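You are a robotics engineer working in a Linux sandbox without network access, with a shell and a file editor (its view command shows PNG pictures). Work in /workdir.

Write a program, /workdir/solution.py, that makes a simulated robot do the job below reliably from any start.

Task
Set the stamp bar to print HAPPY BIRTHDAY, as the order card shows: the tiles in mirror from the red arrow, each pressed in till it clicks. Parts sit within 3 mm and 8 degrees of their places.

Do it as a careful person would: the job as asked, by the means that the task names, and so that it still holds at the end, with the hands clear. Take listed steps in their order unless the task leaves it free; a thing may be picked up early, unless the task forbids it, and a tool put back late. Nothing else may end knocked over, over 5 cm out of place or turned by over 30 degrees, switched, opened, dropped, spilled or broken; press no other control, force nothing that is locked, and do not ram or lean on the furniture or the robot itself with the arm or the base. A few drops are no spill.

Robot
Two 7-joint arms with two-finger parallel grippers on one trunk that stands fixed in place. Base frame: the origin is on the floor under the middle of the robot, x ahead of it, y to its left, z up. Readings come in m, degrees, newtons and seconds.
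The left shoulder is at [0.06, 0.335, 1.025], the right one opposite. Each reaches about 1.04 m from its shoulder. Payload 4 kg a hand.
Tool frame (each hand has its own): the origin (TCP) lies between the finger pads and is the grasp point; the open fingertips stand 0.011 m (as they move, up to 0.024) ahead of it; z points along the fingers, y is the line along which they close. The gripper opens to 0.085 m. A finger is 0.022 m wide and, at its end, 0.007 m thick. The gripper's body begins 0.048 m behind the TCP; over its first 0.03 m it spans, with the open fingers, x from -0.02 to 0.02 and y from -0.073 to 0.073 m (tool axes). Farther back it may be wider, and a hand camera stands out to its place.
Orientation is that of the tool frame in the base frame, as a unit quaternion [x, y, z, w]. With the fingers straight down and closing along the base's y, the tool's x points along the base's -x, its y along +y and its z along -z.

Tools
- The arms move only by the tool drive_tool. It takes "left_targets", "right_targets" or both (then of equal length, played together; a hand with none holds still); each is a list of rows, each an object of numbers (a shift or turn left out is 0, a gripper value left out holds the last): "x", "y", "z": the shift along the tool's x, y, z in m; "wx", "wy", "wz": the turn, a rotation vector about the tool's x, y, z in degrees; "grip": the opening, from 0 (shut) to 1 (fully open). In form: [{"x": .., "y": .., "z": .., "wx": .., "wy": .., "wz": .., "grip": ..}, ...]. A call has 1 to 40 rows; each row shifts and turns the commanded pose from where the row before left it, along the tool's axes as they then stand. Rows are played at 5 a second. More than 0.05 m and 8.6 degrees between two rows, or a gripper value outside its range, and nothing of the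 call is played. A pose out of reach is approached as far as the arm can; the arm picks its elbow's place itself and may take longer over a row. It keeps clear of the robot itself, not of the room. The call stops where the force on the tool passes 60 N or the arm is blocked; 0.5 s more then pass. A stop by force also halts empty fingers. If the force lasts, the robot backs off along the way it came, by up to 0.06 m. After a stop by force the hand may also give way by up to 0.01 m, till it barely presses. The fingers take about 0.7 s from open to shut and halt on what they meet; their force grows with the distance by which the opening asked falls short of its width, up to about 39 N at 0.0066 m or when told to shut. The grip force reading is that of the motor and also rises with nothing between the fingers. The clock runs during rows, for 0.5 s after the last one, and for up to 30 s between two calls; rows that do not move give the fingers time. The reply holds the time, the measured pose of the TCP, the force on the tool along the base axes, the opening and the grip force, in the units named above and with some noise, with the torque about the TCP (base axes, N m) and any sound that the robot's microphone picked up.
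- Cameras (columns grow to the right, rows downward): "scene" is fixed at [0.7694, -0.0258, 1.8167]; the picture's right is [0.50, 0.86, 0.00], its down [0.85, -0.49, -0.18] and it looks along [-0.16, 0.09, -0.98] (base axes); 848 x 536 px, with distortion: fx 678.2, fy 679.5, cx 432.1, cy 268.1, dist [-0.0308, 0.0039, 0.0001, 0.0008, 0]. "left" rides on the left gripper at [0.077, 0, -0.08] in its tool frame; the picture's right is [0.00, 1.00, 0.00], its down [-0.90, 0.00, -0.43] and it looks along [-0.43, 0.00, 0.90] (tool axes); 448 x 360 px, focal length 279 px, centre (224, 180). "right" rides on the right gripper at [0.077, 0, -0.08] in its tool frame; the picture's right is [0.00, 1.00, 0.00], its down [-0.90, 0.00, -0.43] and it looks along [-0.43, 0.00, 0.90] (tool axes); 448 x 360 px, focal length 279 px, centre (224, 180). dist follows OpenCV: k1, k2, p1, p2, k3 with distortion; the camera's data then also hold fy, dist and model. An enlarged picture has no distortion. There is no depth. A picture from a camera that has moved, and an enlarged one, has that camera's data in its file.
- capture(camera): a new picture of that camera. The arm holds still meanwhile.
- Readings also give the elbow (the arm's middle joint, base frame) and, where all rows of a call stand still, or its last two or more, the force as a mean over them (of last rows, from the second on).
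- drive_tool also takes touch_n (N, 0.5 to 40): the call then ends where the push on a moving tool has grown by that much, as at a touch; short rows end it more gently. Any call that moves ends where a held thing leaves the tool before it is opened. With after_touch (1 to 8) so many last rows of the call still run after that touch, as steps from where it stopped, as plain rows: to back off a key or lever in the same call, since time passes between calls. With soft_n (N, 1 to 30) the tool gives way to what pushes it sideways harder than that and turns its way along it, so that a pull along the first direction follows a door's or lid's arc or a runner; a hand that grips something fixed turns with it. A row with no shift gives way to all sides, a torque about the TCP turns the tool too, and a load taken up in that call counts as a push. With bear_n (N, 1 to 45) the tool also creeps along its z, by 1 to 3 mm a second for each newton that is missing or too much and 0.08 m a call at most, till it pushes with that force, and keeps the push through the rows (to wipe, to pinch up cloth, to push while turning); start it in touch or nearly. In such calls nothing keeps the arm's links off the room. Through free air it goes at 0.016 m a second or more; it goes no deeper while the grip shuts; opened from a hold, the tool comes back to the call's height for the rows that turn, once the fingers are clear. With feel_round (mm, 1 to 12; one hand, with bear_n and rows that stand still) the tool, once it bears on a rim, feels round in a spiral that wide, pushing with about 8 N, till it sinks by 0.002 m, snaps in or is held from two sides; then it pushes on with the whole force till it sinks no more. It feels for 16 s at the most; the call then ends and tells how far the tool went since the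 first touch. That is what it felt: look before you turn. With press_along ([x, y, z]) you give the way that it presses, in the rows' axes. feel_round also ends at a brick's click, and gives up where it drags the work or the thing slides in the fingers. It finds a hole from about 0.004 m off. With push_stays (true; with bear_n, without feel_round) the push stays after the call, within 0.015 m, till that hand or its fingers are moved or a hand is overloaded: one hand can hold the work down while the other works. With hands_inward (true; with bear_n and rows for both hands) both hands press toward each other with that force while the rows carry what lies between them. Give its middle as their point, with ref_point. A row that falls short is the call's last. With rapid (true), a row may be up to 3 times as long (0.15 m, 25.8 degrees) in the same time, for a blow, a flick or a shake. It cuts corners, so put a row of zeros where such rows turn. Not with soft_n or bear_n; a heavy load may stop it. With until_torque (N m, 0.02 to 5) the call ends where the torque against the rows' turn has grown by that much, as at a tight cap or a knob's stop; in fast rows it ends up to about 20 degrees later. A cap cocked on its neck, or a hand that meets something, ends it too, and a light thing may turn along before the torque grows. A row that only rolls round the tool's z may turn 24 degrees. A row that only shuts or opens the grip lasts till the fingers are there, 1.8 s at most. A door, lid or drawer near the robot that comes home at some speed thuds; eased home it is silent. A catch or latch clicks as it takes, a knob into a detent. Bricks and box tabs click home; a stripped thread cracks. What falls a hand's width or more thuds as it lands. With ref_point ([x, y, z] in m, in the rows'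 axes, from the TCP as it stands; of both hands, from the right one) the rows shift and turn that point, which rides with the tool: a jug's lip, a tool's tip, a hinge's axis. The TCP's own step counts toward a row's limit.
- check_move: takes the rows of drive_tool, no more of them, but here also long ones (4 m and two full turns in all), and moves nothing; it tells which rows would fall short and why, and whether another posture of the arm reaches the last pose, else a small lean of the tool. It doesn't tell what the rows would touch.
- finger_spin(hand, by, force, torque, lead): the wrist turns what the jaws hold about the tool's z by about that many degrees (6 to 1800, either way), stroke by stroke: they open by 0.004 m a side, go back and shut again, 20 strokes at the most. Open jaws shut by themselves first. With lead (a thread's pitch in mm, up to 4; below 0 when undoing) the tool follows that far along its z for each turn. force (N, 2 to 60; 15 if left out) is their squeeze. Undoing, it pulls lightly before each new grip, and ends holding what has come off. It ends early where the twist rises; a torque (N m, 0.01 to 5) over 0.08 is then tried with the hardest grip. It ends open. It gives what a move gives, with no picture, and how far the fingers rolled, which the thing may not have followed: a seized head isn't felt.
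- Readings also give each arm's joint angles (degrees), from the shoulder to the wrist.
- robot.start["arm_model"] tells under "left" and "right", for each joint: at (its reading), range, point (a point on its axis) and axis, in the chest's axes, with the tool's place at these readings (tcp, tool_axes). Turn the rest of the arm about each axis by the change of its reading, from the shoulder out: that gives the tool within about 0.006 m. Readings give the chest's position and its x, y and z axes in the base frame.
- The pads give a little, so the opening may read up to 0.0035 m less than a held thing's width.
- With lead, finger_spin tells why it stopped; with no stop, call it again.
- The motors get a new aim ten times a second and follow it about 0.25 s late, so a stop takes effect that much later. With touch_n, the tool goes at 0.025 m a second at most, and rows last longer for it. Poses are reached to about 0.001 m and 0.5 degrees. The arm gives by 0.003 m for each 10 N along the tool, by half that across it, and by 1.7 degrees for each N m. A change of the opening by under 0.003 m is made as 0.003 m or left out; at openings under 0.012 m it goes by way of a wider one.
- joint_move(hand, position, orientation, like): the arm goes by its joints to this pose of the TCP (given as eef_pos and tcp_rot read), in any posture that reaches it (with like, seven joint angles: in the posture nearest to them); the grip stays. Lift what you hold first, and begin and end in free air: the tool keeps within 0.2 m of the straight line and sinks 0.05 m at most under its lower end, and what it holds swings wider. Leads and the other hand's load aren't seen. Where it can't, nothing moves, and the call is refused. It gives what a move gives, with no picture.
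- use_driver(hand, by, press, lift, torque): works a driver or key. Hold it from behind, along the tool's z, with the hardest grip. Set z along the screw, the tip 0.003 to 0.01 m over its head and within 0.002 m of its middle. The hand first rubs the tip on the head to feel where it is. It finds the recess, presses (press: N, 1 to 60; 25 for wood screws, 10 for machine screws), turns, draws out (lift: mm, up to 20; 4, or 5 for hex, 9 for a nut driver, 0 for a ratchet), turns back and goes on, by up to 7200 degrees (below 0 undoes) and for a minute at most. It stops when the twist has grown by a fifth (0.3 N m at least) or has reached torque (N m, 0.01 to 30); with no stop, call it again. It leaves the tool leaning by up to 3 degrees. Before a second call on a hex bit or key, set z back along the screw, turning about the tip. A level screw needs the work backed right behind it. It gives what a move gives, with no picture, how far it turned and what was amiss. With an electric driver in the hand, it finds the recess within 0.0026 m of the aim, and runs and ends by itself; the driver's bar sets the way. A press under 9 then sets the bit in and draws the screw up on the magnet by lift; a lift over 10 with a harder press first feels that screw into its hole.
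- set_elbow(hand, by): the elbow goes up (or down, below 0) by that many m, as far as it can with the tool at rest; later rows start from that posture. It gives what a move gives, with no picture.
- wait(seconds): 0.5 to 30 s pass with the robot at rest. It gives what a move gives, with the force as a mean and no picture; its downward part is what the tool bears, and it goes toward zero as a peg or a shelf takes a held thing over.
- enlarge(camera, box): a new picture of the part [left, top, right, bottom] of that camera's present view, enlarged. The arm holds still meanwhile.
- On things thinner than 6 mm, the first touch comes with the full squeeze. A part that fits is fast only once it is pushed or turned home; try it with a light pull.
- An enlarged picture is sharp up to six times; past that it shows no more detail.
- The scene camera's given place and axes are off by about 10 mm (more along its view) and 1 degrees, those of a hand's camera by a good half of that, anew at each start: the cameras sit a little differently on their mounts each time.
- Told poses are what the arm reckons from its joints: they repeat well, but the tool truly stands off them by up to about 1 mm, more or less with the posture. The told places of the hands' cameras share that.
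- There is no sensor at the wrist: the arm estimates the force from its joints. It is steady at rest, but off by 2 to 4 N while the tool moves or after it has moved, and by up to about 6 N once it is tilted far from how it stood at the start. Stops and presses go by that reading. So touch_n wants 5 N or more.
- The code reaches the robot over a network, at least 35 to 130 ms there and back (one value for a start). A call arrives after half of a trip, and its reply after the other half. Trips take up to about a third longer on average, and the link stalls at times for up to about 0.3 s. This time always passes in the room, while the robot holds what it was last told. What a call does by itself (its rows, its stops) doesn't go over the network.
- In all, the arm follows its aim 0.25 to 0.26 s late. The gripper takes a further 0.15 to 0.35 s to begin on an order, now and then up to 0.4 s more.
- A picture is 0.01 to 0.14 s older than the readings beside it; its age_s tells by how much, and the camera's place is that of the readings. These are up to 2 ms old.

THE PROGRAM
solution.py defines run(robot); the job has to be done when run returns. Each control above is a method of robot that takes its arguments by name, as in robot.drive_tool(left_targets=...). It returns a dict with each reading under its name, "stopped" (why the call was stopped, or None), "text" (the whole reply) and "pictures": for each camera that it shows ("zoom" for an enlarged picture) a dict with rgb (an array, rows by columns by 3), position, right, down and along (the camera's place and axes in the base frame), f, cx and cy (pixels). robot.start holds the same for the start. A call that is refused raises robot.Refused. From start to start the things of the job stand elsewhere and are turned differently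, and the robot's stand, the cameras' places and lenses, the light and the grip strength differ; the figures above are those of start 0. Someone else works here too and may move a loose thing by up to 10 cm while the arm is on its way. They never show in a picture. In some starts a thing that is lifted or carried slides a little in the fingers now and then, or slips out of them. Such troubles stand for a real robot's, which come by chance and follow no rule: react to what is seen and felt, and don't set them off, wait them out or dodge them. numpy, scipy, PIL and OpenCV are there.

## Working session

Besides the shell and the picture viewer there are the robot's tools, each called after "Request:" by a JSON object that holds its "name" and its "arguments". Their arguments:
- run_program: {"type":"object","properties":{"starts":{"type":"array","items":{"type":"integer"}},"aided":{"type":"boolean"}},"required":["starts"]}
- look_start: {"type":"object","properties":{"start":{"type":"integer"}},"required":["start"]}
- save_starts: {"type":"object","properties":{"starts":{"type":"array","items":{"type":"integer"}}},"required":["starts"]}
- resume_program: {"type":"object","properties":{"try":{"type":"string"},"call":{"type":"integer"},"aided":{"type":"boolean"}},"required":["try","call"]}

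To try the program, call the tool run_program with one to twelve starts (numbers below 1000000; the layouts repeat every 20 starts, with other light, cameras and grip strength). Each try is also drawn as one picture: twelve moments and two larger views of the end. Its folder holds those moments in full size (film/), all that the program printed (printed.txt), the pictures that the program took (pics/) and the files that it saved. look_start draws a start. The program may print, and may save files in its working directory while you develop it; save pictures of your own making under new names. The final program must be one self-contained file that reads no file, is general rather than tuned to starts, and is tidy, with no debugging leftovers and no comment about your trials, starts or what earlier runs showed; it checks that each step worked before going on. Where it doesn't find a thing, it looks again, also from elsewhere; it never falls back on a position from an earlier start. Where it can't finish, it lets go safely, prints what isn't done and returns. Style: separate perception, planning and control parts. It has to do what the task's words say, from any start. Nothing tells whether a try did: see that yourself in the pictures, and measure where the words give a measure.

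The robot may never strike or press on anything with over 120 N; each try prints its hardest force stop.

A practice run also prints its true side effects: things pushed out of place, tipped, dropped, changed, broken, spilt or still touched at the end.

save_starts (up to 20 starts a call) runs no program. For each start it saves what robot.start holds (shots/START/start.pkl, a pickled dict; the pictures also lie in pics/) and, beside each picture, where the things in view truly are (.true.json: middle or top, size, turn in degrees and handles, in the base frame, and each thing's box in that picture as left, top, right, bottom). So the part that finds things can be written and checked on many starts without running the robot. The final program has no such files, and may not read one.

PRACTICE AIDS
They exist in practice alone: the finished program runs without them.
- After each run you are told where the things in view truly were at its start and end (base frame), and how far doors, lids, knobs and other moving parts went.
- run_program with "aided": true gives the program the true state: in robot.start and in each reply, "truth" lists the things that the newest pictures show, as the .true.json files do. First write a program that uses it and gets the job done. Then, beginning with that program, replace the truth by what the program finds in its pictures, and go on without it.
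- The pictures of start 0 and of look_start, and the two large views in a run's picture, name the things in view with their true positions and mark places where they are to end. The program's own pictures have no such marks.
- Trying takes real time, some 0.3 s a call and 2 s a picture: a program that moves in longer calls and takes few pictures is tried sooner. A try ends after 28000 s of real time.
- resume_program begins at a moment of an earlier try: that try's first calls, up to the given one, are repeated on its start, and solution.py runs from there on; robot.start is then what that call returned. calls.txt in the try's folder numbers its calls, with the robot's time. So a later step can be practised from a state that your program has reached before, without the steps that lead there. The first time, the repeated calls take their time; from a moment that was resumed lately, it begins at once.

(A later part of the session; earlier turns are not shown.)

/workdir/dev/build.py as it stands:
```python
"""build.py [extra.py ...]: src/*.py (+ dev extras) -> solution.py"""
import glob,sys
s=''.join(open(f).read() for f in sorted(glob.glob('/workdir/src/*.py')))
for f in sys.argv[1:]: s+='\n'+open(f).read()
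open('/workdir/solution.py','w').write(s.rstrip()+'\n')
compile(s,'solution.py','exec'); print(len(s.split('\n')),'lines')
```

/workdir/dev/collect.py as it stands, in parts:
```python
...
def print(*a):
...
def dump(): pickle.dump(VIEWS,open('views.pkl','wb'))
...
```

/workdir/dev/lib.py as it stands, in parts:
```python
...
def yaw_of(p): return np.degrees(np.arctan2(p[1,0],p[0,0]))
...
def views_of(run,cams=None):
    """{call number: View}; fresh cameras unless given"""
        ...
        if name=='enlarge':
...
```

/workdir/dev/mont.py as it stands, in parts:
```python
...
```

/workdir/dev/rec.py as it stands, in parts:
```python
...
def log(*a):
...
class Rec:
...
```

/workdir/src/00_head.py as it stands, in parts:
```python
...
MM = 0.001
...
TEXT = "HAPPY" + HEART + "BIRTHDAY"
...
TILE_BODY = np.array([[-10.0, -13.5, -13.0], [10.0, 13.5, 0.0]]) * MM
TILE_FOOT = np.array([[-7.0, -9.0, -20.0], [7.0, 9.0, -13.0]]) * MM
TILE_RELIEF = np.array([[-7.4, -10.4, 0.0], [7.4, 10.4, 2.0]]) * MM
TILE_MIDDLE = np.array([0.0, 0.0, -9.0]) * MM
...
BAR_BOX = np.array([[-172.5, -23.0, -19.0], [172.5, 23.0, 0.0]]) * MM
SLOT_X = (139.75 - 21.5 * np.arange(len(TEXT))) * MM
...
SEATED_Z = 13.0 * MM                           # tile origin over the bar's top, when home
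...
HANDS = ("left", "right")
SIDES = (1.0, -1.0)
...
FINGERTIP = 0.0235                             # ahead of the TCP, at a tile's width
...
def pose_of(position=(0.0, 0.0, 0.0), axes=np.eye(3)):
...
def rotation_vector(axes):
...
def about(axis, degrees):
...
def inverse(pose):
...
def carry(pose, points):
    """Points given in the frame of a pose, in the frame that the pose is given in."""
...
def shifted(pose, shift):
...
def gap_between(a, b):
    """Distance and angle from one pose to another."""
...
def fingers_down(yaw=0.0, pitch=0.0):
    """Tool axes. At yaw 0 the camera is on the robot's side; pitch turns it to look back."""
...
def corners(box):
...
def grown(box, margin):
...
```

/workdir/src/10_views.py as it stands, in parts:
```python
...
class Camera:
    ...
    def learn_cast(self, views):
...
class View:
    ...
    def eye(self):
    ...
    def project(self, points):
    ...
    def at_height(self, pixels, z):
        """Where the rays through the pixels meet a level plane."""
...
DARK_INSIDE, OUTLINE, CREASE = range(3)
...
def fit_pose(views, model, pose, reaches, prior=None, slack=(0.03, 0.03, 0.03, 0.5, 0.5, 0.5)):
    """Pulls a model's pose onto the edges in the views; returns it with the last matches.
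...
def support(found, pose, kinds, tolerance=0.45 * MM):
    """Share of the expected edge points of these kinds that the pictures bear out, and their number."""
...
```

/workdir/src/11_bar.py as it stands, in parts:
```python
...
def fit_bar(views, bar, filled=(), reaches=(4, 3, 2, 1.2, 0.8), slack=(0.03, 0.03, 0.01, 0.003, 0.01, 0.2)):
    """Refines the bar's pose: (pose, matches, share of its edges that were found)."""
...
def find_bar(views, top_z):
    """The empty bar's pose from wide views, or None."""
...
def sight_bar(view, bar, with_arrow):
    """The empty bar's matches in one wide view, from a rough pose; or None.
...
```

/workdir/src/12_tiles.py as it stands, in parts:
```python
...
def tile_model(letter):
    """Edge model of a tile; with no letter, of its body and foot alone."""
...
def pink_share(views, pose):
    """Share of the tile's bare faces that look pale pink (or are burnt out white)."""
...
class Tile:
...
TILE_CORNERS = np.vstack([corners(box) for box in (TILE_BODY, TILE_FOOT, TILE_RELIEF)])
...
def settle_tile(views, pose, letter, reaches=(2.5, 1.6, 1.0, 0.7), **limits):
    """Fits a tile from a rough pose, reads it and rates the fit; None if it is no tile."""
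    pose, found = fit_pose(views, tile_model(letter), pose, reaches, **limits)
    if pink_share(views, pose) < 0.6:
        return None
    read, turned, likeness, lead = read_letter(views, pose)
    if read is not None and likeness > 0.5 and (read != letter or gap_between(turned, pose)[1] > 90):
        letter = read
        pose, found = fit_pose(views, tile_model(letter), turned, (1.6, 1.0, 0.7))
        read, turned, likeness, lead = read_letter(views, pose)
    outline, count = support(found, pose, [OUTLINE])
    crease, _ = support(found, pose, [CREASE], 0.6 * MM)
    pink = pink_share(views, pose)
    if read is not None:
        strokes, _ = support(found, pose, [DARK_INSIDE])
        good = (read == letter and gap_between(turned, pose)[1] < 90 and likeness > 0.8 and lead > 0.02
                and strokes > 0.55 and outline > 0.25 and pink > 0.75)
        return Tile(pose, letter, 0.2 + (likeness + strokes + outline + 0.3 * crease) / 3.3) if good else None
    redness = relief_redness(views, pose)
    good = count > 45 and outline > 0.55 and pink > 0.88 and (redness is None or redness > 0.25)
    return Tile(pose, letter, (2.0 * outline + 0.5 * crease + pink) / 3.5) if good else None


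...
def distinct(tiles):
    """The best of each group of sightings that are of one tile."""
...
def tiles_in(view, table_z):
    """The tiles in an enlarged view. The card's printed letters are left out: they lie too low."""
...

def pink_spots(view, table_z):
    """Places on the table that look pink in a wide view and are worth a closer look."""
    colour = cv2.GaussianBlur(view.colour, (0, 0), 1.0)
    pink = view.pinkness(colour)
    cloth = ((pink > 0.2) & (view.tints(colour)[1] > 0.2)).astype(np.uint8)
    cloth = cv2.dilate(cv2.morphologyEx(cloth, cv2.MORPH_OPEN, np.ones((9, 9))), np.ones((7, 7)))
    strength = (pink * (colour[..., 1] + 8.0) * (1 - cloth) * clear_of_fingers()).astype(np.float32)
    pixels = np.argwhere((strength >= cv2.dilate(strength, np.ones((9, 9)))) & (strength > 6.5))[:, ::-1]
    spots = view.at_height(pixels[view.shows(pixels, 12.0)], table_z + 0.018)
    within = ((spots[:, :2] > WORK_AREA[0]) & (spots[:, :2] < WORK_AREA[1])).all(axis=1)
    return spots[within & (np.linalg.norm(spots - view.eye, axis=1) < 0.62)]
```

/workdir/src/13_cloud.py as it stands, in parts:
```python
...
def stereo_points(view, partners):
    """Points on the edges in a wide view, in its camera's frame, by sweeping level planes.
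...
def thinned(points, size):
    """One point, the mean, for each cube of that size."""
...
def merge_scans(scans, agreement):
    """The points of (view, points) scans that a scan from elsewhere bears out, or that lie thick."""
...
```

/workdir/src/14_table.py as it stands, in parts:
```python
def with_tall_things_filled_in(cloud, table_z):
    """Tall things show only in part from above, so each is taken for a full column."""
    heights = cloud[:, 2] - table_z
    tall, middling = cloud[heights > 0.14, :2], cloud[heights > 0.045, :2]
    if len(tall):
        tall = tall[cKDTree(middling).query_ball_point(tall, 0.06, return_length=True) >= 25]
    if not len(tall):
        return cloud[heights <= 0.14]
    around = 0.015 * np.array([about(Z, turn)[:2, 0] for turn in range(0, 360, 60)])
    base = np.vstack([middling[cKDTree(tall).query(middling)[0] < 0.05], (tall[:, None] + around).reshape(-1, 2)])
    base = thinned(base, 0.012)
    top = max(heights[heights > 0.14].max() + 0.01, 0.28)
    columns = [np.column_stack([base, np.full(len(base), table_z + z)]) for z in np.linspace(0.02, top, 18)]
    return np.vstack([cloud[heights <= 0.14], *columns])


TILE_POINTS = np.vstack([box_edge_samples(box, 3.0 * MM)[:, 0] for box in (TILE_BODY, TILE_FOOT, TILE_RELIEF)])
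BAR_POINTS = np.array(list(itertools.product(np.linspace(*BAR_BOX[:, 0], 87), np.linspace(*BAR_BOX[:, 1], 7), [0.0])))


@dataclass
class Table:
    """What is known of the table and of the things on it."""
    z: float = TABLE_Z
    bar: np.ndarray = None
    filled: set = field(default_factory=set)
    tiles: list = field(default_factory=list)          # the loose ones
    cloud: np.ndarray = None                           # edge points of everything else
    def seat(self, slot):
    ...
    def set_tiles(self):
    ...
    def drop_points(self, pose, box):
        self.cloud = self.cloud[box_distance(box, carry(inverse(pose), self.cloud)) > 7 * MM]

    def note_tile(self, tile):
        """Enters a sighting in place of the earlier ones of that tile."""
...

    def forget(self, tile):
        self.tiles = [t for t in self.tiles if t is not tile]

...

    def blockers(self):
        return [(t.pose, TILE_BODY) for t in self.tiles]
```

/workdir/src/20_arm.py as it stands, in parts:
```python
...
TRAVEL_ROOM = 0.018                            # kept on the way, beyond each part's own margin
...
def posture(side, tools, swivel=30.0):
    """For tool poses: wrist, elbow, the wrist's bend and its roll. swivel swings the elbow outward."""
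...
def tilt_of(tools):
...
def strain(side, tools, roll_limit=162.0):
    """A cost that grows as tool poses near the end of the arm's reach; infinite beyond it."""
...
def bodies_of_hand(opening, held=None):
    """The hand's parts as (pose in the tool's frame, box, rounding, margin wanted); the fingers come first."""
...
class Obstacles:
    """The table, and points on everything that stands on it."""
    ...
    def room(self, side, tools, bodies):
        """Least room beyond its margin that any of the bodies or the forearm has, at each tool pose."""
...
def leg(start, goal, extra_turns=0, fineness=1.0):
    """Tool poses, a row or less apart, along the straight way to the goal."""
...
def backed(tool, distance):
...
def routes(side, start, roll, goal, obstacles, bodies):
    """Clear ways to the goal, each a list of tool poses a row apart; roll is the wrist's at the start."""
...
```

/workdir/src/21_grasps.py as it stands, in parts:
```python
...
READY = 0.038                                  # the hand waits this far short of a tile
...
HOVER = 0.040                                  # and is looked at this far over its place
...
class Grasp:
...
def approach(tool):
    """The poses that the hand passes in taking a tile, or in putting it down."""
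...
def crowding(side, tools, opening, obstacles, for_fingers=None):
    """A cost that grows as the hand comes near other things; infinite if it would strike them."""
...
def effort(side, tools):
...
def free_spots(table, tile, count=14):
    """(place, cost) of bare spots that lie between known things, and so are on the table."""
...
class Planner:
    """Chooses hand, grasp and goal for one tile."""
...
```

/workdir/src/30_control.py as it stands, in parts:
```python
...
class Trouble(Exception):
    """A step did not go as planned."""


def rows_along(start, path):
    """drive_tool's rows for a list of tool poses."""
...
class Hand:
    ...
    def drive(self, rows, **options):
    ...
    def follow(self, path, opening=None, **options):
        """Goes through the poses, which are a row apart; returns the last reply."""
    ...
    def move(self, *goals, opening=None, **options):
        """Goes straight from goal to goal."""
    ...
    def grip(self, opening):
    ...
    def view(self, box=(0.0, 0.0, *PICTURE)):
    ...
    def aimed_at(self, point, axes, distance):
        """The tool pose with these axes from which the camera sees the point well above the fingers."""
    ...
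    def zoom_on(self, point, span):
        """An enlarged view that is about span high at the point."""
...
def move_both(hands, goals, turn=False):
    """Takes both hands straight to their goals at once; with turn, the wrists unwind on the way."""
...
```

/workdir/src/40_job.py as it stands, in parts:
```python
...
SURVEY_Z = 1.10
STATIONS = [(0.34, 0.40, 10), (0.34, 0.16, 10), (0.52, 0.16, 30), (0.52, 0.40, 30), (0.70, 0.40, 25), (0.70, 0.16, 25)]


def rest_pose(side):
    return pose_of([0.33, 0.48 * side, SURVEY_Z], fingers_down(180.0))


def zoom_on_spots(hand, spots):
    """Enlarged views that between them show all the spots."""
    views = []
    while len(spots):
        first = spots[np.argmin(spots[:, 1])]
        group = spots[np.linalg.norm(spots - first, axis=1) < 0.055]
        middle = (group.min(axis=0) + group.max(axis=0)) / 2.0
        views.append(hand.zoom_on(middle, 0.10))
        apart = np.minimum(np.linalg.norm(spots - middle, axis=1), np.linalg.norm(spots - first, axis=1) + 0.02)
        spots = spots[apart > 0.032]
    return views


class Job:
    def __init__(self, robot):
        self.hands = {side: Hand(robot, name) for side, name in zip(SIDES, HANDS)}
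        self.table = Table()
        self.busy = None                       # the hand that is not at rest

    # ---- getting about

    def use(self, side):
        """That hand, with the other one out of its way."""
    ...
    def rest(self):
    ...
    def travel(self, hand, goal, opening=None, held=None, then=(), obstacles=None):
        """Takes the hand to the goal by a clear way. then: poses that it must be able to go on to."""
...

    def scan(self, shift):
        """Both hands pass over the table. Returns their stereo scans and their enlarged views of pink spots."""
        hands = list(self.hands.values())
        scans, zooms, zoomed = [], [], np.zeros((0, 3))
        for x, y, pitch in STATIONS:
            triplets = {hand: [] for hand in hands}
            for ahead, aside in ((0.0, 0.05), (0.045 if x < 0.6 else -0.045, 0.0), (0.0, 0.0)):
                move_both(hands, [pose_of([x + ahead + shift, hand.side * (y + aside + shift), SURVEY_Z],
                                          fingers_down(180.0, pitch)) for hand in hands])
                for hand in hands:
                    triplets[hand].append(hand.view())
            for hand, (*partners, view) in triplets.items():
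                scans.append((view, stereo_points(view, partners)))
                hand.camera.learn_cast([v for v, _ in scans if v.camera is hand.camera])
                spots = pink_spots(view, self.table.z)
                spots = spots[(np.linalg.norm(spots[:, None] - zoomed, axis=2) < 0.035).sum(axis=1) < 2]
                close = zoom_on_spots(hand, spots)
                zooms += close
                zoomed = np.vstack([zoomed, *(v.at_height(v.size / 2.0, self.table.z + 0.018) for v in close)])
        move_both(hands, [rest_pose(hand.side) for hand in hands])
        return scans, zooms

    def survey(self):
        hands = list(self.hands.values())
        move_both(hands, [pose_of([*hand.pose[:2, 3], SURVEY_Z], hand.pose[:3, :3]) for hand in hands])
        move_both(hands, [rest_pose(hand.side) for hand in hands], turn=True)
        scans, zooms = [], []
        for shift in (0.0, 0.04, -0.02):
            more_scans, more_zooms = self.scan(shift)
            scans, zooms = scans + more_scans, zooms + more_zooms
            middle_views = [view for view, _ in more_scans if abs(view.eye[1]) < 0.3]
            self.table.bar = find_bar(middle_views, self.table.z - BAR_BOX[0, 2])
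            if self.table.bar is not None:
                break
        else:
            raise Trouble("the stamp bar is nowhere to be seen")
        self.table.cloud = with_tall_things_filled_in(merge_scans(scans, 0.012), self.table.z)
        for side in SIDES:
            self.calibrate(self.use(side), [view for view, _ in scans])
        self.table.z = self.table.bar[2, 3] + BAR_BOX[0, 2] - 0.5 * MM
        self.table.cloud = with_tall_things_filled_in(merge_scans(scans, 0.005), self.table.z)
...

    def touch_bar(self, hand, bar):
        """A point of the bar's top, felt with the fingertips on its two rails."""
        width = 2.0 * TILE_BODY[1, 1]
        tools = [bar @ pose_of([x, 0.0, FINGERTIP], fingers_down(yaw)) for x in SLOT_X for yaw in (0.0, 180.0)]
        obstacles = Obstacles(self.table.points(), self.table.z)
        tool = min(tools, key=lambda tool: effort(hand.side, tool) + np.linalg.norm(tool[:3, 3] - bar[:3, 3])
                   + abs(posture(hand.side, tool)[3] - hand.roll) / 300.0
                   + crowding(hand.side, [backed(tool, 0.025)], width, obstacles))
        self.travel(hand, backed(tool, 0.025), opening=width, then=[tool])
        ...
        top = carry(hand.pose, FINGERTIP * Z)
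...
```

View /workdir/dev/m.png

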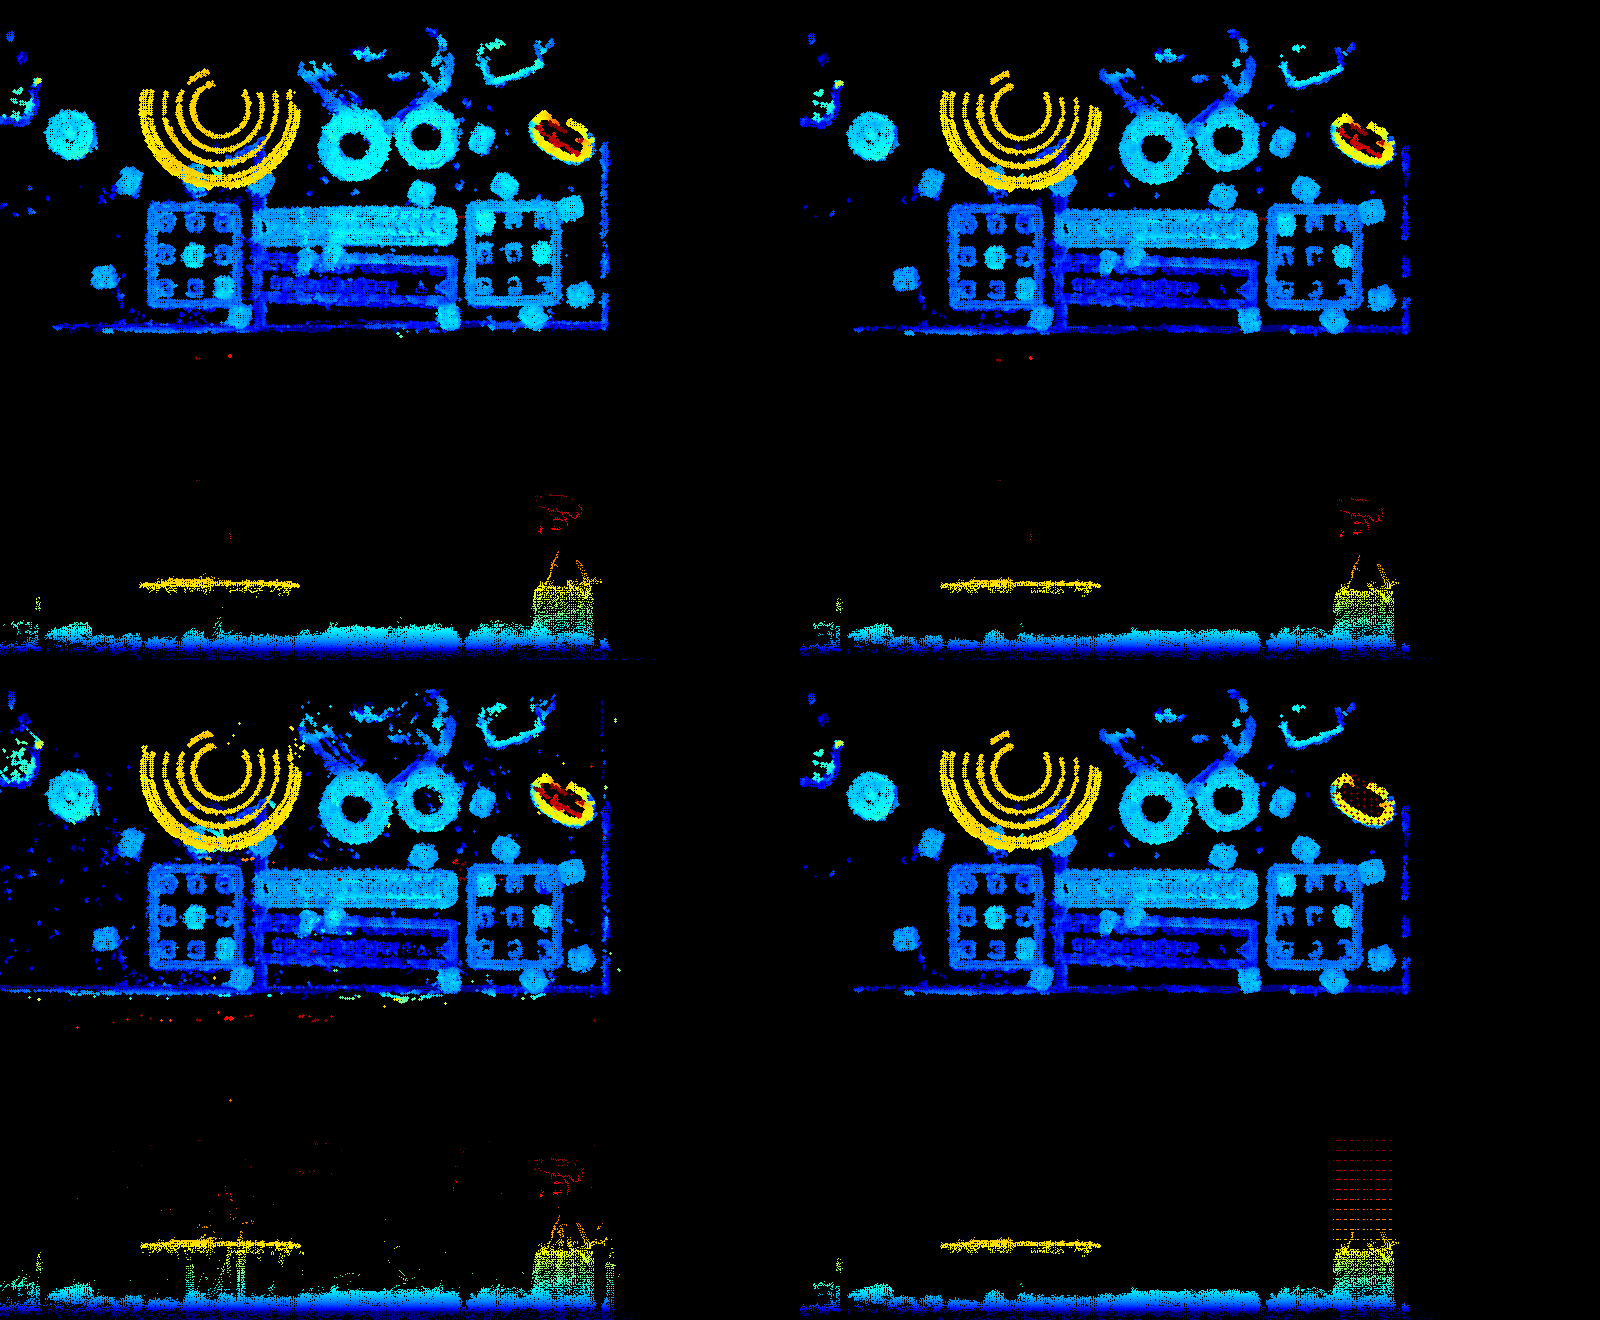

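```bash
cd /workdir; python - <<'E'
p='/workdir/src/14_table.py'; s=open(p).read()
a=s.index('def with_tall'); b=s.index('TILE_POINTS =')
s=s[:a]+'''def with_tall_things_filled_in(cloud, table_z):
    """Tall things show only in part from above, so each is taken for a full column."""
    heights = cloud[:, 2] - table_z
    low, tall, middling = cloud[heights <= 0.14], cloud[heights > 0.14], cloud[heights > 0.045, :2]
    tall = tall[cKDTree(tall[:, :2]).query_ball_point(tall[:, :2], 0.05, return_length=True) >= 20]
    if not len(tall):
        return low
    around = 0.012 * np.array([about(Z, turn)[:2, 0] for turn in range(0, 360, 60)])
    base = [middling[cKDTree(tall[:, :2]).query(middling)[0] < 0.04], (tall[:, None, :2] + around).reshape(-1, 2)]
    base = thinned(np.vstack(base), 0.012)
    levels = np.linspace(table_z + 0.02, max(np.percentile(tall[:, 2], 98) + 0.01, table_z + 0.28), 18)
    return np.vstack([low, *(np.column_stack([base, np.full(len(base), z)]) for z in levels)])


def raised_spots(view, points, table_z):
    """The pink spots in a wide view, less those that its stereo points show to be flat print."""
    world = carry(view.pose, points)
    tree, spots = cKDTree(view.project(world)), []
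    for pixel in view.project(pink_spots(view, table_z)):
        heights = world[tree.query_ball_point(pixel, 4.0), 2] - table_z
        height = np.percentile(heights, 70) if len(heights) >= 3 else 0.018
        if 0.008 < height < 0.06:
            spots.append(view.at_height(pixel, table_z + height))
    return np.reshape(spots, (-1, 3))


'''+s[b:]
s=s.replace("> 7 * MM]","> 9 * MM]")
s=s.replace('''    def blockers(self):
        return [(t.pose, TILE_BODY) for t in self.tiles]
''','''    def unexplained(self, spots):
        """The spots that no tile with a known letter accounts for."""
        known = np.reshape([t.middle for t in self.tiles + self.set_tiles() if t.letter], (-1, 3))
        return spots[~(np.linalg.norm(spots[:, None] - known, axis=2) < 0.021).any(axis=1)]
''')
open(p,'w').write(s)

p='/workdir/src/12_tiles.py'; s=open(p).read()
s=s.replace('''    good = count > 45 and outline > 0.55 and pink > 0.88 and (redness is None or redness > 0.25)
    return Tile(pose, letter, (2.0 * outline + 0.5 * crease + pink) / 3.5) if good else None''','''    quality = (2.0 * outline + 0.5 * crease + pink) / 3.5
    good = count > 45 and quality > 0.72 and pink > 0.88 and (redness is None or redness > 0.25)
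    return Tile(pose, letter, quality) if good else None''')
s=s.replace('''def pink_spots(view, table_z):''','''def triangulated(views, guesses, table_z):
    """The tiles that two views from different places agree on, from guesses at them."""
    tiles = [settle_tile(views, guess.pose, guess.letter, (4.0, 2.5, 1.6, 1.0, 0.7)) for guess in guesses]
    return distinct([tile for tile in tiles if tile and tile.lowest > table_z - 0.004])


def grasp_seen(view, tool, expected, letter):
    """The tool's pose in the frame of the tile that it holds, or None if the view shows no such tile."""
    slack = np.abs(expected[:3, :3]) @ [[2 * MM, 0.01], [0.3 * MM, 0.3], [2 * MM, 0.01]]
    best = (None, 0.5)
    for shift_x, shift_z, turn in [(0, 0, 0), (0, 4, 0), (4, 0, 0), (-4, 0, 0), (0, 0, 20), (0, 0, -20), (0, 4, 20),
                                   (0, 4, -20), (0, 0, 40), (0, 0, -40), (0, -4, 0)]:
        pivot = pose_of(0.8 * FINGERTIP * Z)
        slide = pivot @ pose_of([shift_x * MM, 0.0, shift_z * MM], about(Y, turn)) @ inverse(pivot)
        pose, found = fit_pose([view], tile_model(letter), tool @ slide @ inverse(expected), (3.0, 2.0, 1.2, 0.8),
                               slack=slack.T.ravel())
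        share, count = support(found, pose, [OUTLINE, DARK_INSIDE])
        if share > best[1] and count > 40 and pink_share([view], pose) > 0.7:
            best = (inverse(pose) @ tool, share)
        if best[1] > 0.82:
            break
    return best[0]


def pink_spots(view, table_z):''')
open(p,'w').write(s)

p='/workdir/src/40_job.py'; s=open(p).read()
s=s.replace('''STATIONS = [(0.34, 0.40, 10), (0.34, 0.16, 10), (0.52, 0.16, 30), (0.52, 0.40, 30), (0.70, 0.40, 25), (0.70, 0.16, 25)]
''','''STATIONS = [(0.34, 0.40, 10), (0.34, 0.16, 10), (0.52, 0.16, 30), (0.70, 0.16, 25), (0.70, 0.40, 25), (0.52, 0.40, 30)]
''')
s=s.replace('''def zoom_on_spots(hand, spots):
    """Enlarged views that between them show all the spots."""
    views = []
    while len(spots):
        first = spots[np.argmin(spots[:, 1])]
        group = spots[np.linalg.norm(spots - first, axis=1) < 0.055]
        middle = (group.min(axis=0) + group.max(axis=0)) / 2.0
        views.append(hand.zoom_on(middle, 0.10))
        apart = np.minimum(np.linalg.norm(spots - middle, axis=1), np.linalg.norm(spots - first, axis=1) + 0.02)
        spots = spots[apart > 0.032]
    return views


''','')
a=s.index('    def scan(self'); b=s.index('    def touch_bar')
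s=s[:a]+'''    def scan(self, shift):
        """Both hands pass over the table; returns their stereo scans, the left hand's and the right's in turn."""
        hands, scans = list(self.hands.values()), []
        for x, y, pitch in STATIONS:
            triplets = [[] for _ in hands]
            for ahead, aside in ((0.0, 0.05), (0.045 if x < 0.6 else -0.045, 0.0), (0.0, 0.0)):
                move_both(hands, [pose_of([x + ahead + shift, hand.side * (y + aside + shift), SURVEY_Z],
                                          fingers_down(180.0, pitch)) for hand in hands])
                for hand, views in zip(hands, triplets):
                    views.append(hand.view())
            scans += [(view, stereo_points(view, partners)) for *partners, view in triplets]
        for k, hand in enumerate(hands):
            hand.camera.learn_cast([view for view, _ in scans[k::2]])
        move_both(hands, [rest_pose(hand.side) for hand in hands])
        return scans

    def survey(self):
        hands, table = list(self.hands.values()), self.table
        move_both(hands, [pose_of([*hand.pose[:2, 3], SURVEY_Z], hand.pose[:3, :3]) for hand in hands])
        move_both(hands, [rest_pose(hand.side) for hand in hands], turn=True)
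        scans = []
        for shift in (0.0, 0.04, -0.02):
            scans += self.scan(shift)
            table.bar = find_bar([view for view, _ in scans if abs(view.eye[1]) < 0.3], table.z - BAR_BOX[0, 2])
            if table.bar is not None:
                break
        else:
            raise Trouble("the stamp bar is nowhere to be seen")
        table.cloud = with_tall_things_filled_in(merge_scans(scans, 0.012), table.z)
        for k, hand in enumerate(hands):
            self.calibrate(self.use(hand.side), [view for view, _ in scans[k::2]])
        self.rest()
        table.z = table.bar[2, 3] + BAR_BOX[0, 2] - 0.5 * MM
        table.cloud = with_tall_things_filled_in(merge_scans(scans, 0.005), table.z)
        table.drop_points(table.bar, BAR_BOX)
        self.find_tiles(scans)

    def find_tiles(self, scans):
        """Goes back to where the scans were taken, for a closer look at each raised pink spot."""
        hands, looked = list(self.hands.values()), np.zeros((0, 3))
        for pair in reversed(list(zip(scans[::2], scans[1::2]))):
            spots = [self.table.unexplained(raised_spots(view, points, self.table.z)) for view, points in pair]
            spots = [own[(np.linalg.norm(own[:, None] - looked, axis=2) < 0.03).sum(axis=1) < 2] for own in spots]
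            if any(map(len, spots)):
                move_both(hands, [view.told @ inverse(hand.lens) for hand, (view, _) in zip(hands, pair)])
                looked = np.vstack([looked, *(self.read_spots(hand, own) for hand, own in zip(hands, spots))])
        move_both(hands, [rest_pose(hand.side) for hand in hands])

    def read_spots(self, hand, spots):
        """Enlarges the spots one by one and notes the tiles at them; returns the places looked at."""
        places, left = [], self.table.unexplained(spots)
        while len(left):
            place = left[np.linalg.norm(left - left[0], axis=1) < 0.03].mean(axis=0)
            places.append(place)
            for tile in tiles_in(hand.zoom_on(place, 0.10), self.table.z):
                apart = np.linalg.norm(spots - tile.middle, axis=1).min()
                known = self.table.tile_at(tile.middle)
                if apart < 0.02 and (known is None or known.quality < tile.quality):
                    self.table.note_tile(tile)
            left = self.table.unexplained(left[1:][np.linalg.norm(left[1:] - place, axis=1) > 0.025])
        return np.reshape(places, (-1, 3))

    def calibrate(self, hand, survey_views):
        """Finds how the hand's camera really sits, from views of the bar and a touch on its top."""
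        bar = self.table.bar
        sightings = [sighting for view in survey_views if (sighting := sight_bar(view, bar, True))]
        if sightings:
            bar = calibrate(hand.camera, sightings, bar)
        for yaw, distance in ((180, 0.25), (100, 0.23), (270, 0.25), (330, 0.3), (30, 0.3)):
            if yaw % 300 == 30 and len(sightings) >= 4:
                break
            try:
                self.look_at(hand, carry(bar, SLOT_X[3:11, None] * X), [hand.side * yaw], distance)
            except Trouble:
                continue
            if sighting := sight_bar(hand.view(), bar, not sightings):
                sightings.append(sighting)
                bar = calibrate(hand.camera, sightings, bar)
        if len(sightings) < 3:
            raise Trouble(f"the {hand.name} camera does not see the bar well enough")
        top = self.touch_bar(hand, bar)
        if sighting := sight_bar(hand.view(), bar, False):
            sightings.append(sighting)
        self.table.bar = calibrate(hand.camera, sightings, bar, top)

    def look_at(self, hand, points, yaws, distance, held=None):
        """Brings the camera to bear on whichever of the points is the easiest, at one of the yaws."""
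        obstacles = Obstacles(self.table.points(), self.table.z)
        leans = [np.eye(3)] + [about(about(Z, way) @ X, lean) for way in range(0, 360, 45) for lean in (15, 30)]
        tools = np.array([hand.aimed_at(point, lean @ fingers_down(yaw), distance)
                          for point in points for yaw in yaws for lean in leans])
        slant = tilt_of(tools @ hand.lens @ np.diag([1.0, 1.0, 1.0, 1.0]))
        costs = effort(hand.side, tools) + (slant / 40.0) ** 2
        costs += np.abs(posture(hand.side, tools)[3] - hand.roll) / 300.0
        for k in np.argsort(costs)[:40]:
            bodies = held.bodies if held else bodies_of_hand(hand.opening)
            if np.isfinite(costs[k]) and obstacles.room(hand.side, tools[k], bodies)[0] > TRAVEL_ROOM:
                return self.travel(hand, tools[k], held=held, obstacles=obstacles)
        raise Trouble(f"the {hand.name} hand has no place to look from")

'''+s[b:]
s=s.replace("tools @ hand.lens @ np.diag([1.0, 1.0, 1.0, 1.0])","tools @ hand.lens")
s=s.rstrip()+'''

    # ---- taking a tile

    def plan(self, tile, slot):
        planner = Planner(self.table, tile, slot if tile.letter else None, self.barred)
        return planner.plan({side: hand.pose for side, hand in self.hands.items()})

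    def examine(self, hand, tile, grasp):
        """Looks at the tile from two sides, ending ready to take it; returns it as it is now known."""
        table, obstacles = self.table, Obstacles(self.table.points(), self.table.z)
        ready = backed(tile.pose @ grasp.tool, READY)
        asides = [(ready @ pose_of(shift), cost) for shift, cost in SECOND_LOOKS]
        aside, _ = min(asides, key=lambda entry: entry[1] + strain(hand.side, entry[0])
                       + crowding(hand.side, [entry[0]], grasp.opening, obstacles))
        self.travel(hand, aside, grasp.opening, obstacles=obstacles)
        first = hand.zoom_on(tile.middle, 0.095)
        guesses = tiles_in(first, table.z)
        self.travel(hand, ready, then=[tile.pose @ grasp.tool], obstacles=obstacles)
        second = hand.zoom_on(tile.middle, 0.085)
        found = triangulated([first, second], guesses, table.z)
        if not any(np.linalg.norm(t.middle - tile.middle) < 0.016 for t in found):
            found = triangulated([first, second], found + [tile] + tiles_in(second, table.z), table.z)
        table.forget(tile)
        for other in found:
            table.note_tile(other)
        seen = table.tile_at(tile.middle)
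        if seen is None:
            raise Trouble("the tile is not where it was", tile.middle)
        return seen

    def pick_up(self, hand, tile, grasp):
        tool = tile.pose @ grasp.tool
        distance, angle = gap_between(hand.pose, backed(tool, READY))
        if distance > 0.02 or angle > 15.0:
            self.travel(hand, backed(tool, READY), grasp.opening, then=[tool])
            seen = settle_tile([hand.zoom_on(tile.middle, 0.085)], tile.pose, tile.letter, slack=(MM,) * 3 + (0.05,) * 3)
            if seen is None or np.linalg.norm(seen.middle - tile.middle) > 4 * MM:
                raise Trouble("the tile is not where it was", tile.middle)
        hand.move(backed(tool, 0.6 * READY), opening=grasp.opening)
        hand.follow(leg(hand.pose, tool), touch_n=10.0)
        if gap_between(hand.pose, tool)[0] > 3 * MM:
            self.barred.append((hand.side, tool))
            raise Trouble("the fingers met something on their way down", tile.middle)
        hand.grip(0.0)
        if abs(hand.opening - grasp.width) > 2.5 * MM:
            raise Trouble(f"the fingers shut to {hand.opening / MM:.1f} mm, not to the tile's width", tile.middle)
        self.table.forget(tile)
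        held = Grasp(inverse(tile.pose) @ hand.pose, grasp.width)
        hand.move(*approach(hand.pose)[3:])
        return held


'''
s=s.replace('''def rest_pose''','''SECOND_LOOKS = [([-0.06, 0.0, -0.035], 0.0), ([-0.035, 0.055, -0.035], 1.0), ([-0.035, -0.055, -0.035], 1.0),
                ([-0.06, 0.0, -0.09], 1.5), ([0.0, 0.0, -0.1], 4.0), ([0.03, 0.0, -0.02], 6.0)]


def rest_pose''').replace("30)]\n\n\nSECOND","30)]\nSECOND")
s=s.replace('''        self.busy = None                       # the hand that is not at rest
''','''        self.busy = None                       # the hand that is not at rest
        self.barred = []                       # (side, tool pose) of grasps that have failed
''')
open(p,'w').write(s)

p='/workdir/src/14_table.py'; s=open(p).read()
s=s.replace('''    def forget(self''','''    def tile_at(self, point):
        near = [t for t in self.tiles if np.linalg.norm(t.middle - point) < 0.016]
        return min(near, key=lambda t: np.linalg.norm(t.middle - point), default=None)

    def forget(self''')
open(p,'w').write(s)
p='/workdir/src/30_control.py'; s=open(p).read()
s=s.replace('''    """A step did not go as planned."""
''','''    """A step did not go as planned; place is where things should be looked at again."""

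    def __init__(self, message, place=None):
        super().__init__(message)
        self.place = place
''')
open(p,'w').write(s)
E
cat > dev/x2.py <<'E'
def state(h,tag,ref=None):
    log(tag,'pos',(h.pose[:3,3]-(ref[:3,3] if ref is not None else 0))*1000,'F',h.force,'w',round(h.opening*1000,1),h.squeeze)
def showg(tag,g):
    p=inverse(g); log(tag,'tile in tool',p[:3,3]*1000,np.degrees(rotation_vector(p[:3,:3]@about(X,180)@about(Z,0 if p[0,0]>0 else 180))))
def run(robot):
    robot=Rec(robot); job=Job(robot); t=time.time(); T=job.table
    try:
        job.survey()
        log('real',time.time()-t,'cpu',time.process_time(),'bar',T.bar[:3,3],T.z,' '.join(f'{x.letter}:{x.quality:.2f}{x.middle.round(3)}t{x.tilt:.0f}' for x in T.tiles))
        for h in job.hands.values(): log(h.camera.mount[:3,3],np.degrees(rotation_vector(h.camera.mount[:3,:3])))
        pickle.dump(dict(bar=T.bar,z=T.z,cloud=T.cloud,tiles=[(x.pose,x.letter,x.quality) for x in T.tiles],cams=[(h.camera.mount,h.camera.cast) for h in job.hands.values()]),open('state.pkl','wb'))
        for slot in range(4):
            c=time.process_time(); plans=[(job.plan(x,slot),x) for x in T.tiles if x.letter==TEXT[slot]]
            plan,tile=min((p for p in plans if p[0]),key=lambda p:p[0].cost)
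            log('SLOT',slot,'call',robot.n,plan.side,plan.cost,plan.goal.slot,'cpu',time.process_time()-c)
            h=job.use(plan.side); tile=job.examine(h,tile,plan.grasp); log('seen',tile.letter,tile.quality,tile.middle,tile.tilt)
            plan=job.plan(tile,slot); showg('plan',plan.grasp.tool); h=job.use(plan.side)
            g=job.pick_up(h,tile,plan.grasp); showg('held',g.tool); state(h,'lifted')
            tool=plan.goal.place(T)@g.tool
            job.travel(h,shifted(tool,HOVER*Z),held=g,then=[tool])
            v=h.zoom_on(carry(h.pose@inverse(g.tool),TILE_MIDDLE),0.06); s=grasp_seen(v,h.pose,g.tool,tile.letter); showg('seen',s); g=Grasp(s,g.width)
            v=h.zoom_on(carry(T.seat(slot),[0,0,-SEATED_Z]),0.13); v.blockers+=[(h.pose@inverse(s),grown(b,MM)) for b in (TILE_BODY,TILE_FOOT,TILE_RELIEF)]
            b,f,sh=fit_bar([v],T.bar,T.filled,(3,2,1.2,.8),(3*MM,3*MM,.3*MM,.003,.003,.005)); log('bar',(b[:3,3]-T.bar[:3,3])*1000,sh,len(f[0].points)); T.bar=b
            tool=plan.goal.place(T)@g.tool
            h.move(shifted(tool,.012*Z)); state(h,'over',tool)
            v=h.zoom_on(carry(h.pose@inverse(g.tool),TILE_MIDDLE),0.06); showg('seen2',grasp_seen(v,h.pose,g.tool,tile.letter)); state(h,'over',tool); log('call',robot.n)
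            if slot==0:
                for k in range(27):
                    r=h.drive(rows_along(h.pose,[shifted(h.pose,-MM*Z)])); state(h,f'step{k}',tool)
                    if h.force[2]>48: break
                h.drive(rows_along(h.pose,[shifted(h.pose,h.force[2]*.0003*Z)])); state(h,'unload',tool)
            elif slot==1:
                h.follow(leg(h.pose,shifted(tool,-.005*Z)),touch_n=6.); state(h,'touch',tool)
                h.drive([{}]*3); state(h,'still',tool)
                h.follow(leg(h.pose,shifted(tool,-.02*Z)),touch_n=40.); state(h,'push',tool)
                h.drive([{}]*3); state(h,'still',tool)
                h.drive(rows_along(h.pose,[shifted(h.pose,h.force[2]*.0003*Z)])); state(h,'unload',tool)
            elif slot==2:
                h.follow(leg(h.pose,shifted(tool,-.005*Z)),touch_n=6.); state(h,'touch',tool)
                h.drive([{}]*8,bear_n=45.); state(h,'bear',tool)
                h.drive([{}]*3); state(h,'still',tool)
            else:
                h.follow(leg(h.pose,shifted(tool,-.005*Z)),touch_n=6.); state(h,'touch',tool)
            v=h.zoom_on(carry(h.pose@inverse(g.tool),TILE_MIDDLE),0.06); s=grasp_seen(v,h.pose,g.tool,tile.letter); showg('seen3',s); log('in bar',(inverse(plan.goal.place(T))@h.pose@inverse(s))[:3,3]*1000)
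            h.grip(g.opening); state(h,'open',tool); h.move(backed(h.pose,READY))
            v=h.zoom_on(T.seat(slot)[:3,3],.08)
            p,f=fit_pose([v],tile_model(tile.letter),plan.goal.place(T),(3,2,1.2,.8),slack=(.05*MM,.05*MM,.01,.05,.05,.05)); log('after',(inverse(plan.goal.place(T))@p)[:3,3]*1000,gap_between(p,plan.goal.place(T))[1])
            T.filled.add(slot)
        job.rest()
    except Exception: log(traceback.format_exc())
    log('real',time.time()-t,'cpu',time.process_time())
E
python dev/build.py dev/rec.py dev/x2.py; cat > dev/t.py <<'E'
exec(open('/workdir/dev/lib.py').read())
cams,V=views_of('runs/006_start0')
S,C=pickle.load(open('/tmp/scans.pkl','rb'))
for h in HANDS: cams[h].mount,cams[h].cast=C[h]
scans=[(V[n],p) for n,p in S]
for v,p in scans: print(v.n,len(pink_spots(v,.76)),len(raised_spots(v,p,.76)))
st=pickle.load(open('runs/006_start0/state.pkl','rb'))
T=Table(.76,pose_of([.65,.08,.779],about(Z,-90)),cloud=with_tall_things_filled_in(merge_scans(scans,.005),.76)); T.drop_points(T.bar,BAR_BOX)
tr=[(.596,.119,65,2),(.562,.525,-175,0),(.68,-.307,17,0),(.526,-.325,17,0),(.72,-.189,149,0),(.804,-.148,66,0),(.732,.479,69,0),(.73,.245,-132,0),(.486,-.089,100,0),(.708,-.041,162,0),(.492,.284,-114,0),(.738,.365,yaw_of([p for p,l,q in st['tiles'] if l=='D'][0]),0),(.587,.165,-115,2),(.487,-.239,-45,0)]
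for (x,y,a,z),l in zip(tr,TEXT): T.note_tile(Tile(pose_of([x,y,.78+z*MM],about(Z,a)),l,1))
tiles=list(T.tiles)
for slot,t in enumerate(tiles):
    c=time.time(); p=Planner(T,t,slot).plan({s:rest_pose(s) for s in SIDES})
    if p is None: print(slot,None,time.time()-c); continue
    tool=t.pose@p.grasp.tool; c1=time.time()-c
    O=Obstacles(T.points(without=t),T.z); g=p.goal.place(T)@p.grasp.tool; a=approach(tool)[4]; c=time.time()
    r=next(routes(p.side,a,posture(p.side,a)[3],shifted(g,HOVER*Z),O,p.grasp.bodies),None)
    print(slot,t.letter,p.side,round(p.cost,2),p.goal.slot,p.goal.place(T)[:3,3],'tilt',round(tilt_of(tool)),'tip',carry(p.grasp.tool,FINGERTIP*Z)*1000,p.grasp.width,f'{c1:.2f}s',r and (len(r),round(max(x[2,3] for x in r),3)),f'{time.time()-c:.2f}s')
    T.forget(t); T.filled.add(slot)
E
python dev/t.py
```

```text
1900 lines
10 3 3
30 4 4
48 38 18
100 28 21
135 12 12
161 31 17
11 12 12
31 11 9
49 81 78
101 68 65
136 67 66
162 84 66
0 H -1.0 15.86 None [ 0.605 -0.33   0.78 ] tilt 10 tip [ 0.      2.7605 -5.0228] 0.02 3.03s (12, np.float64(0.87)) 0.04s
1 A 1.0 17.29 None [0.59 0.48 0.78] tilt 0 tip [-4.5  0.  -9.5] 0.027 0.88s (14, np.float64(0.845)) 0.02s
2 P -1.0 18.17 None [ 0.605 -0.33   0.78 ] tilt 20 tip [-5.013   0.     -5.0905] 0.027 2.51s (12, np.float64(0.845)) 0.02s
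3 P -1.0 15.43 None [ 0.605 -0.33   0.78 ] tilt 10 tip [ 2.3264  0.     -7.4848] 0.027 1.09s (14, np.float64(0.836)) 0.01s
4 None 4.378413915634155
5 None 3.864664077758789
6 B 1.0 21.35 None [ 0.605 -0.33   0.78 ] tilt 30 tip [ 0.    -5.    -7.366] 0.02 1.90s (24, np.float64(0.94)) 0.14s
7 I -1.0 27.24 None [ 0.605 -0.33   0.78 ] tilt 40 tip [ 5.4642  0.     -5.3509] 0.027 2.91s (22, np.float64(0.979)) 0.17s
8 R 1.0 7.24 8 [0.65   0.1123 0.792 ] tilt 0 tip [-2.5  0.  -7.5] 0.027 0.24s (23, np.float64(0.848)) 0.05s
9 None 4.844115972518921
10 H 1.0 2.84 10 [0.65   0.1552 0.792 ] tilt 0 tip [ 2.5  0.  -7.5] 0.027 0.27s (5, np.float64(0.848)) 0.01s
11 D 1.0 32.99 None [0.65 0.48 0.78] tilt 50 tip [ 5.6491  0.     -5.5358] 0.027 4.15s (16, np.float64(0.964)) 0.08s
12 A 1.0 15.69 None [0.59 0.48 0.78] tilt 0 tip [ 0.   0.  -7.5] 0.02 0.51s (9, np.float64(0.87)) 0.03s
13 Y 1.0 14.09 13 [0.65   0.2198 0.792 ] tilt 20 tip [-3.013   0.     -5.0905] 0.027 0.24s (13, np.float64(0.87)) 0.04s
```

```bash
cd /workdir; python - <<'E'
s=open('dev/t.py').read()
s=s[:s.index('tiles=list(T.tiles)')].replace("for v,p in scans: print(v.n,len(pink_spots(v,.76)),len(raised_spots(v,p,.76)))\n","")
open('dev/setup0.py','w').write(s)
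E
cat >> dev/lib.py <<'E'
def map_of(T,lo=(.44,-.42),hi=(.88,.58),px=1700,zmax=.03,marks=()):
    im=np.zeros((int((hi[0]-lo[0])*px),int((hi[1]-lo[1])*px),3),np.uint8)
    uv=lambda p:(int((hi[1]-p[1])*px),int((hi[0]-p[0])*px))
    P=T.cloud[T.cloud[:,2]>T.z+.004]; P=P[np.argsort(P[:,2])]
    col=cv2.applyColorMap(np.clip((P[:,2]-T.z)/zmax*255,0,255).astype(np.uint8)[:,None],cv2.COLORMAP_JET)[:,0]
    for p,c in zip(P,col): cv2.circle(im,uv(p),1,tuple(int(x) for x in c),-1)
    for t in T.tiles+T.set_tiles():
        cv2.polylines(im,[cv2.convexHull(np.array([uv(p) for p in carry(t.pose,TILE_CORNERS)]))],True,(255,255,255),1); cv2.putText(im,t.letter or '?',tuple(np.array(uv(t.middle))+[-5,5]),0,.5,(255,255,255),1)
    cv2.polylines(im,[cv2.convexHull(np.array([uv(p) for p in carry(T.bar,corners(BAR_BOX))]))],True,(255,255,255),1)
    for m in marks: cv2.circle(im,uv(m),6,(255,0,255),1)
    return im
E
cat > dev/t.py <<'E'
exec(open('/workdir/dev/setup0.py').read())
im=map_of(T,marks=[s for s,c in free_spots(T,T.tiles[0])])
ims=[]
for v,p in (scans[2],scans[8]):
    w=carry(v.pose,p); a=cv2.resize(np.ascontiguousarray(v.rgb[...,::-1]),None,fx=1.9,fy=1.9)
    for q in v.project(pink_spots(v,.76)): cv2.circle(a,tuple((q*1.9).astype(int)),4,(0,255,0),1)
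    card=w[(abs(w[:,0]-.545)<.015)&(abs(w[:,1]-.05)<.1)]; print(np.percentile(card[:,2],[5,25,50,75,95]),v.camera.cast)
    ims.append(a[:500,:850])
cv2.imwrite('dev/m.png',np.vstack([im,np.hstack(ims)]))
E
python dev/t.py
```

```text
[0.7561 0.7587 0.7607 0.7622 0.7648] [-0.0498  0.0695]
[0.7631 0.7661 0.7681 0.7685 0.7697] [ 0.0082 -0.0848]
```

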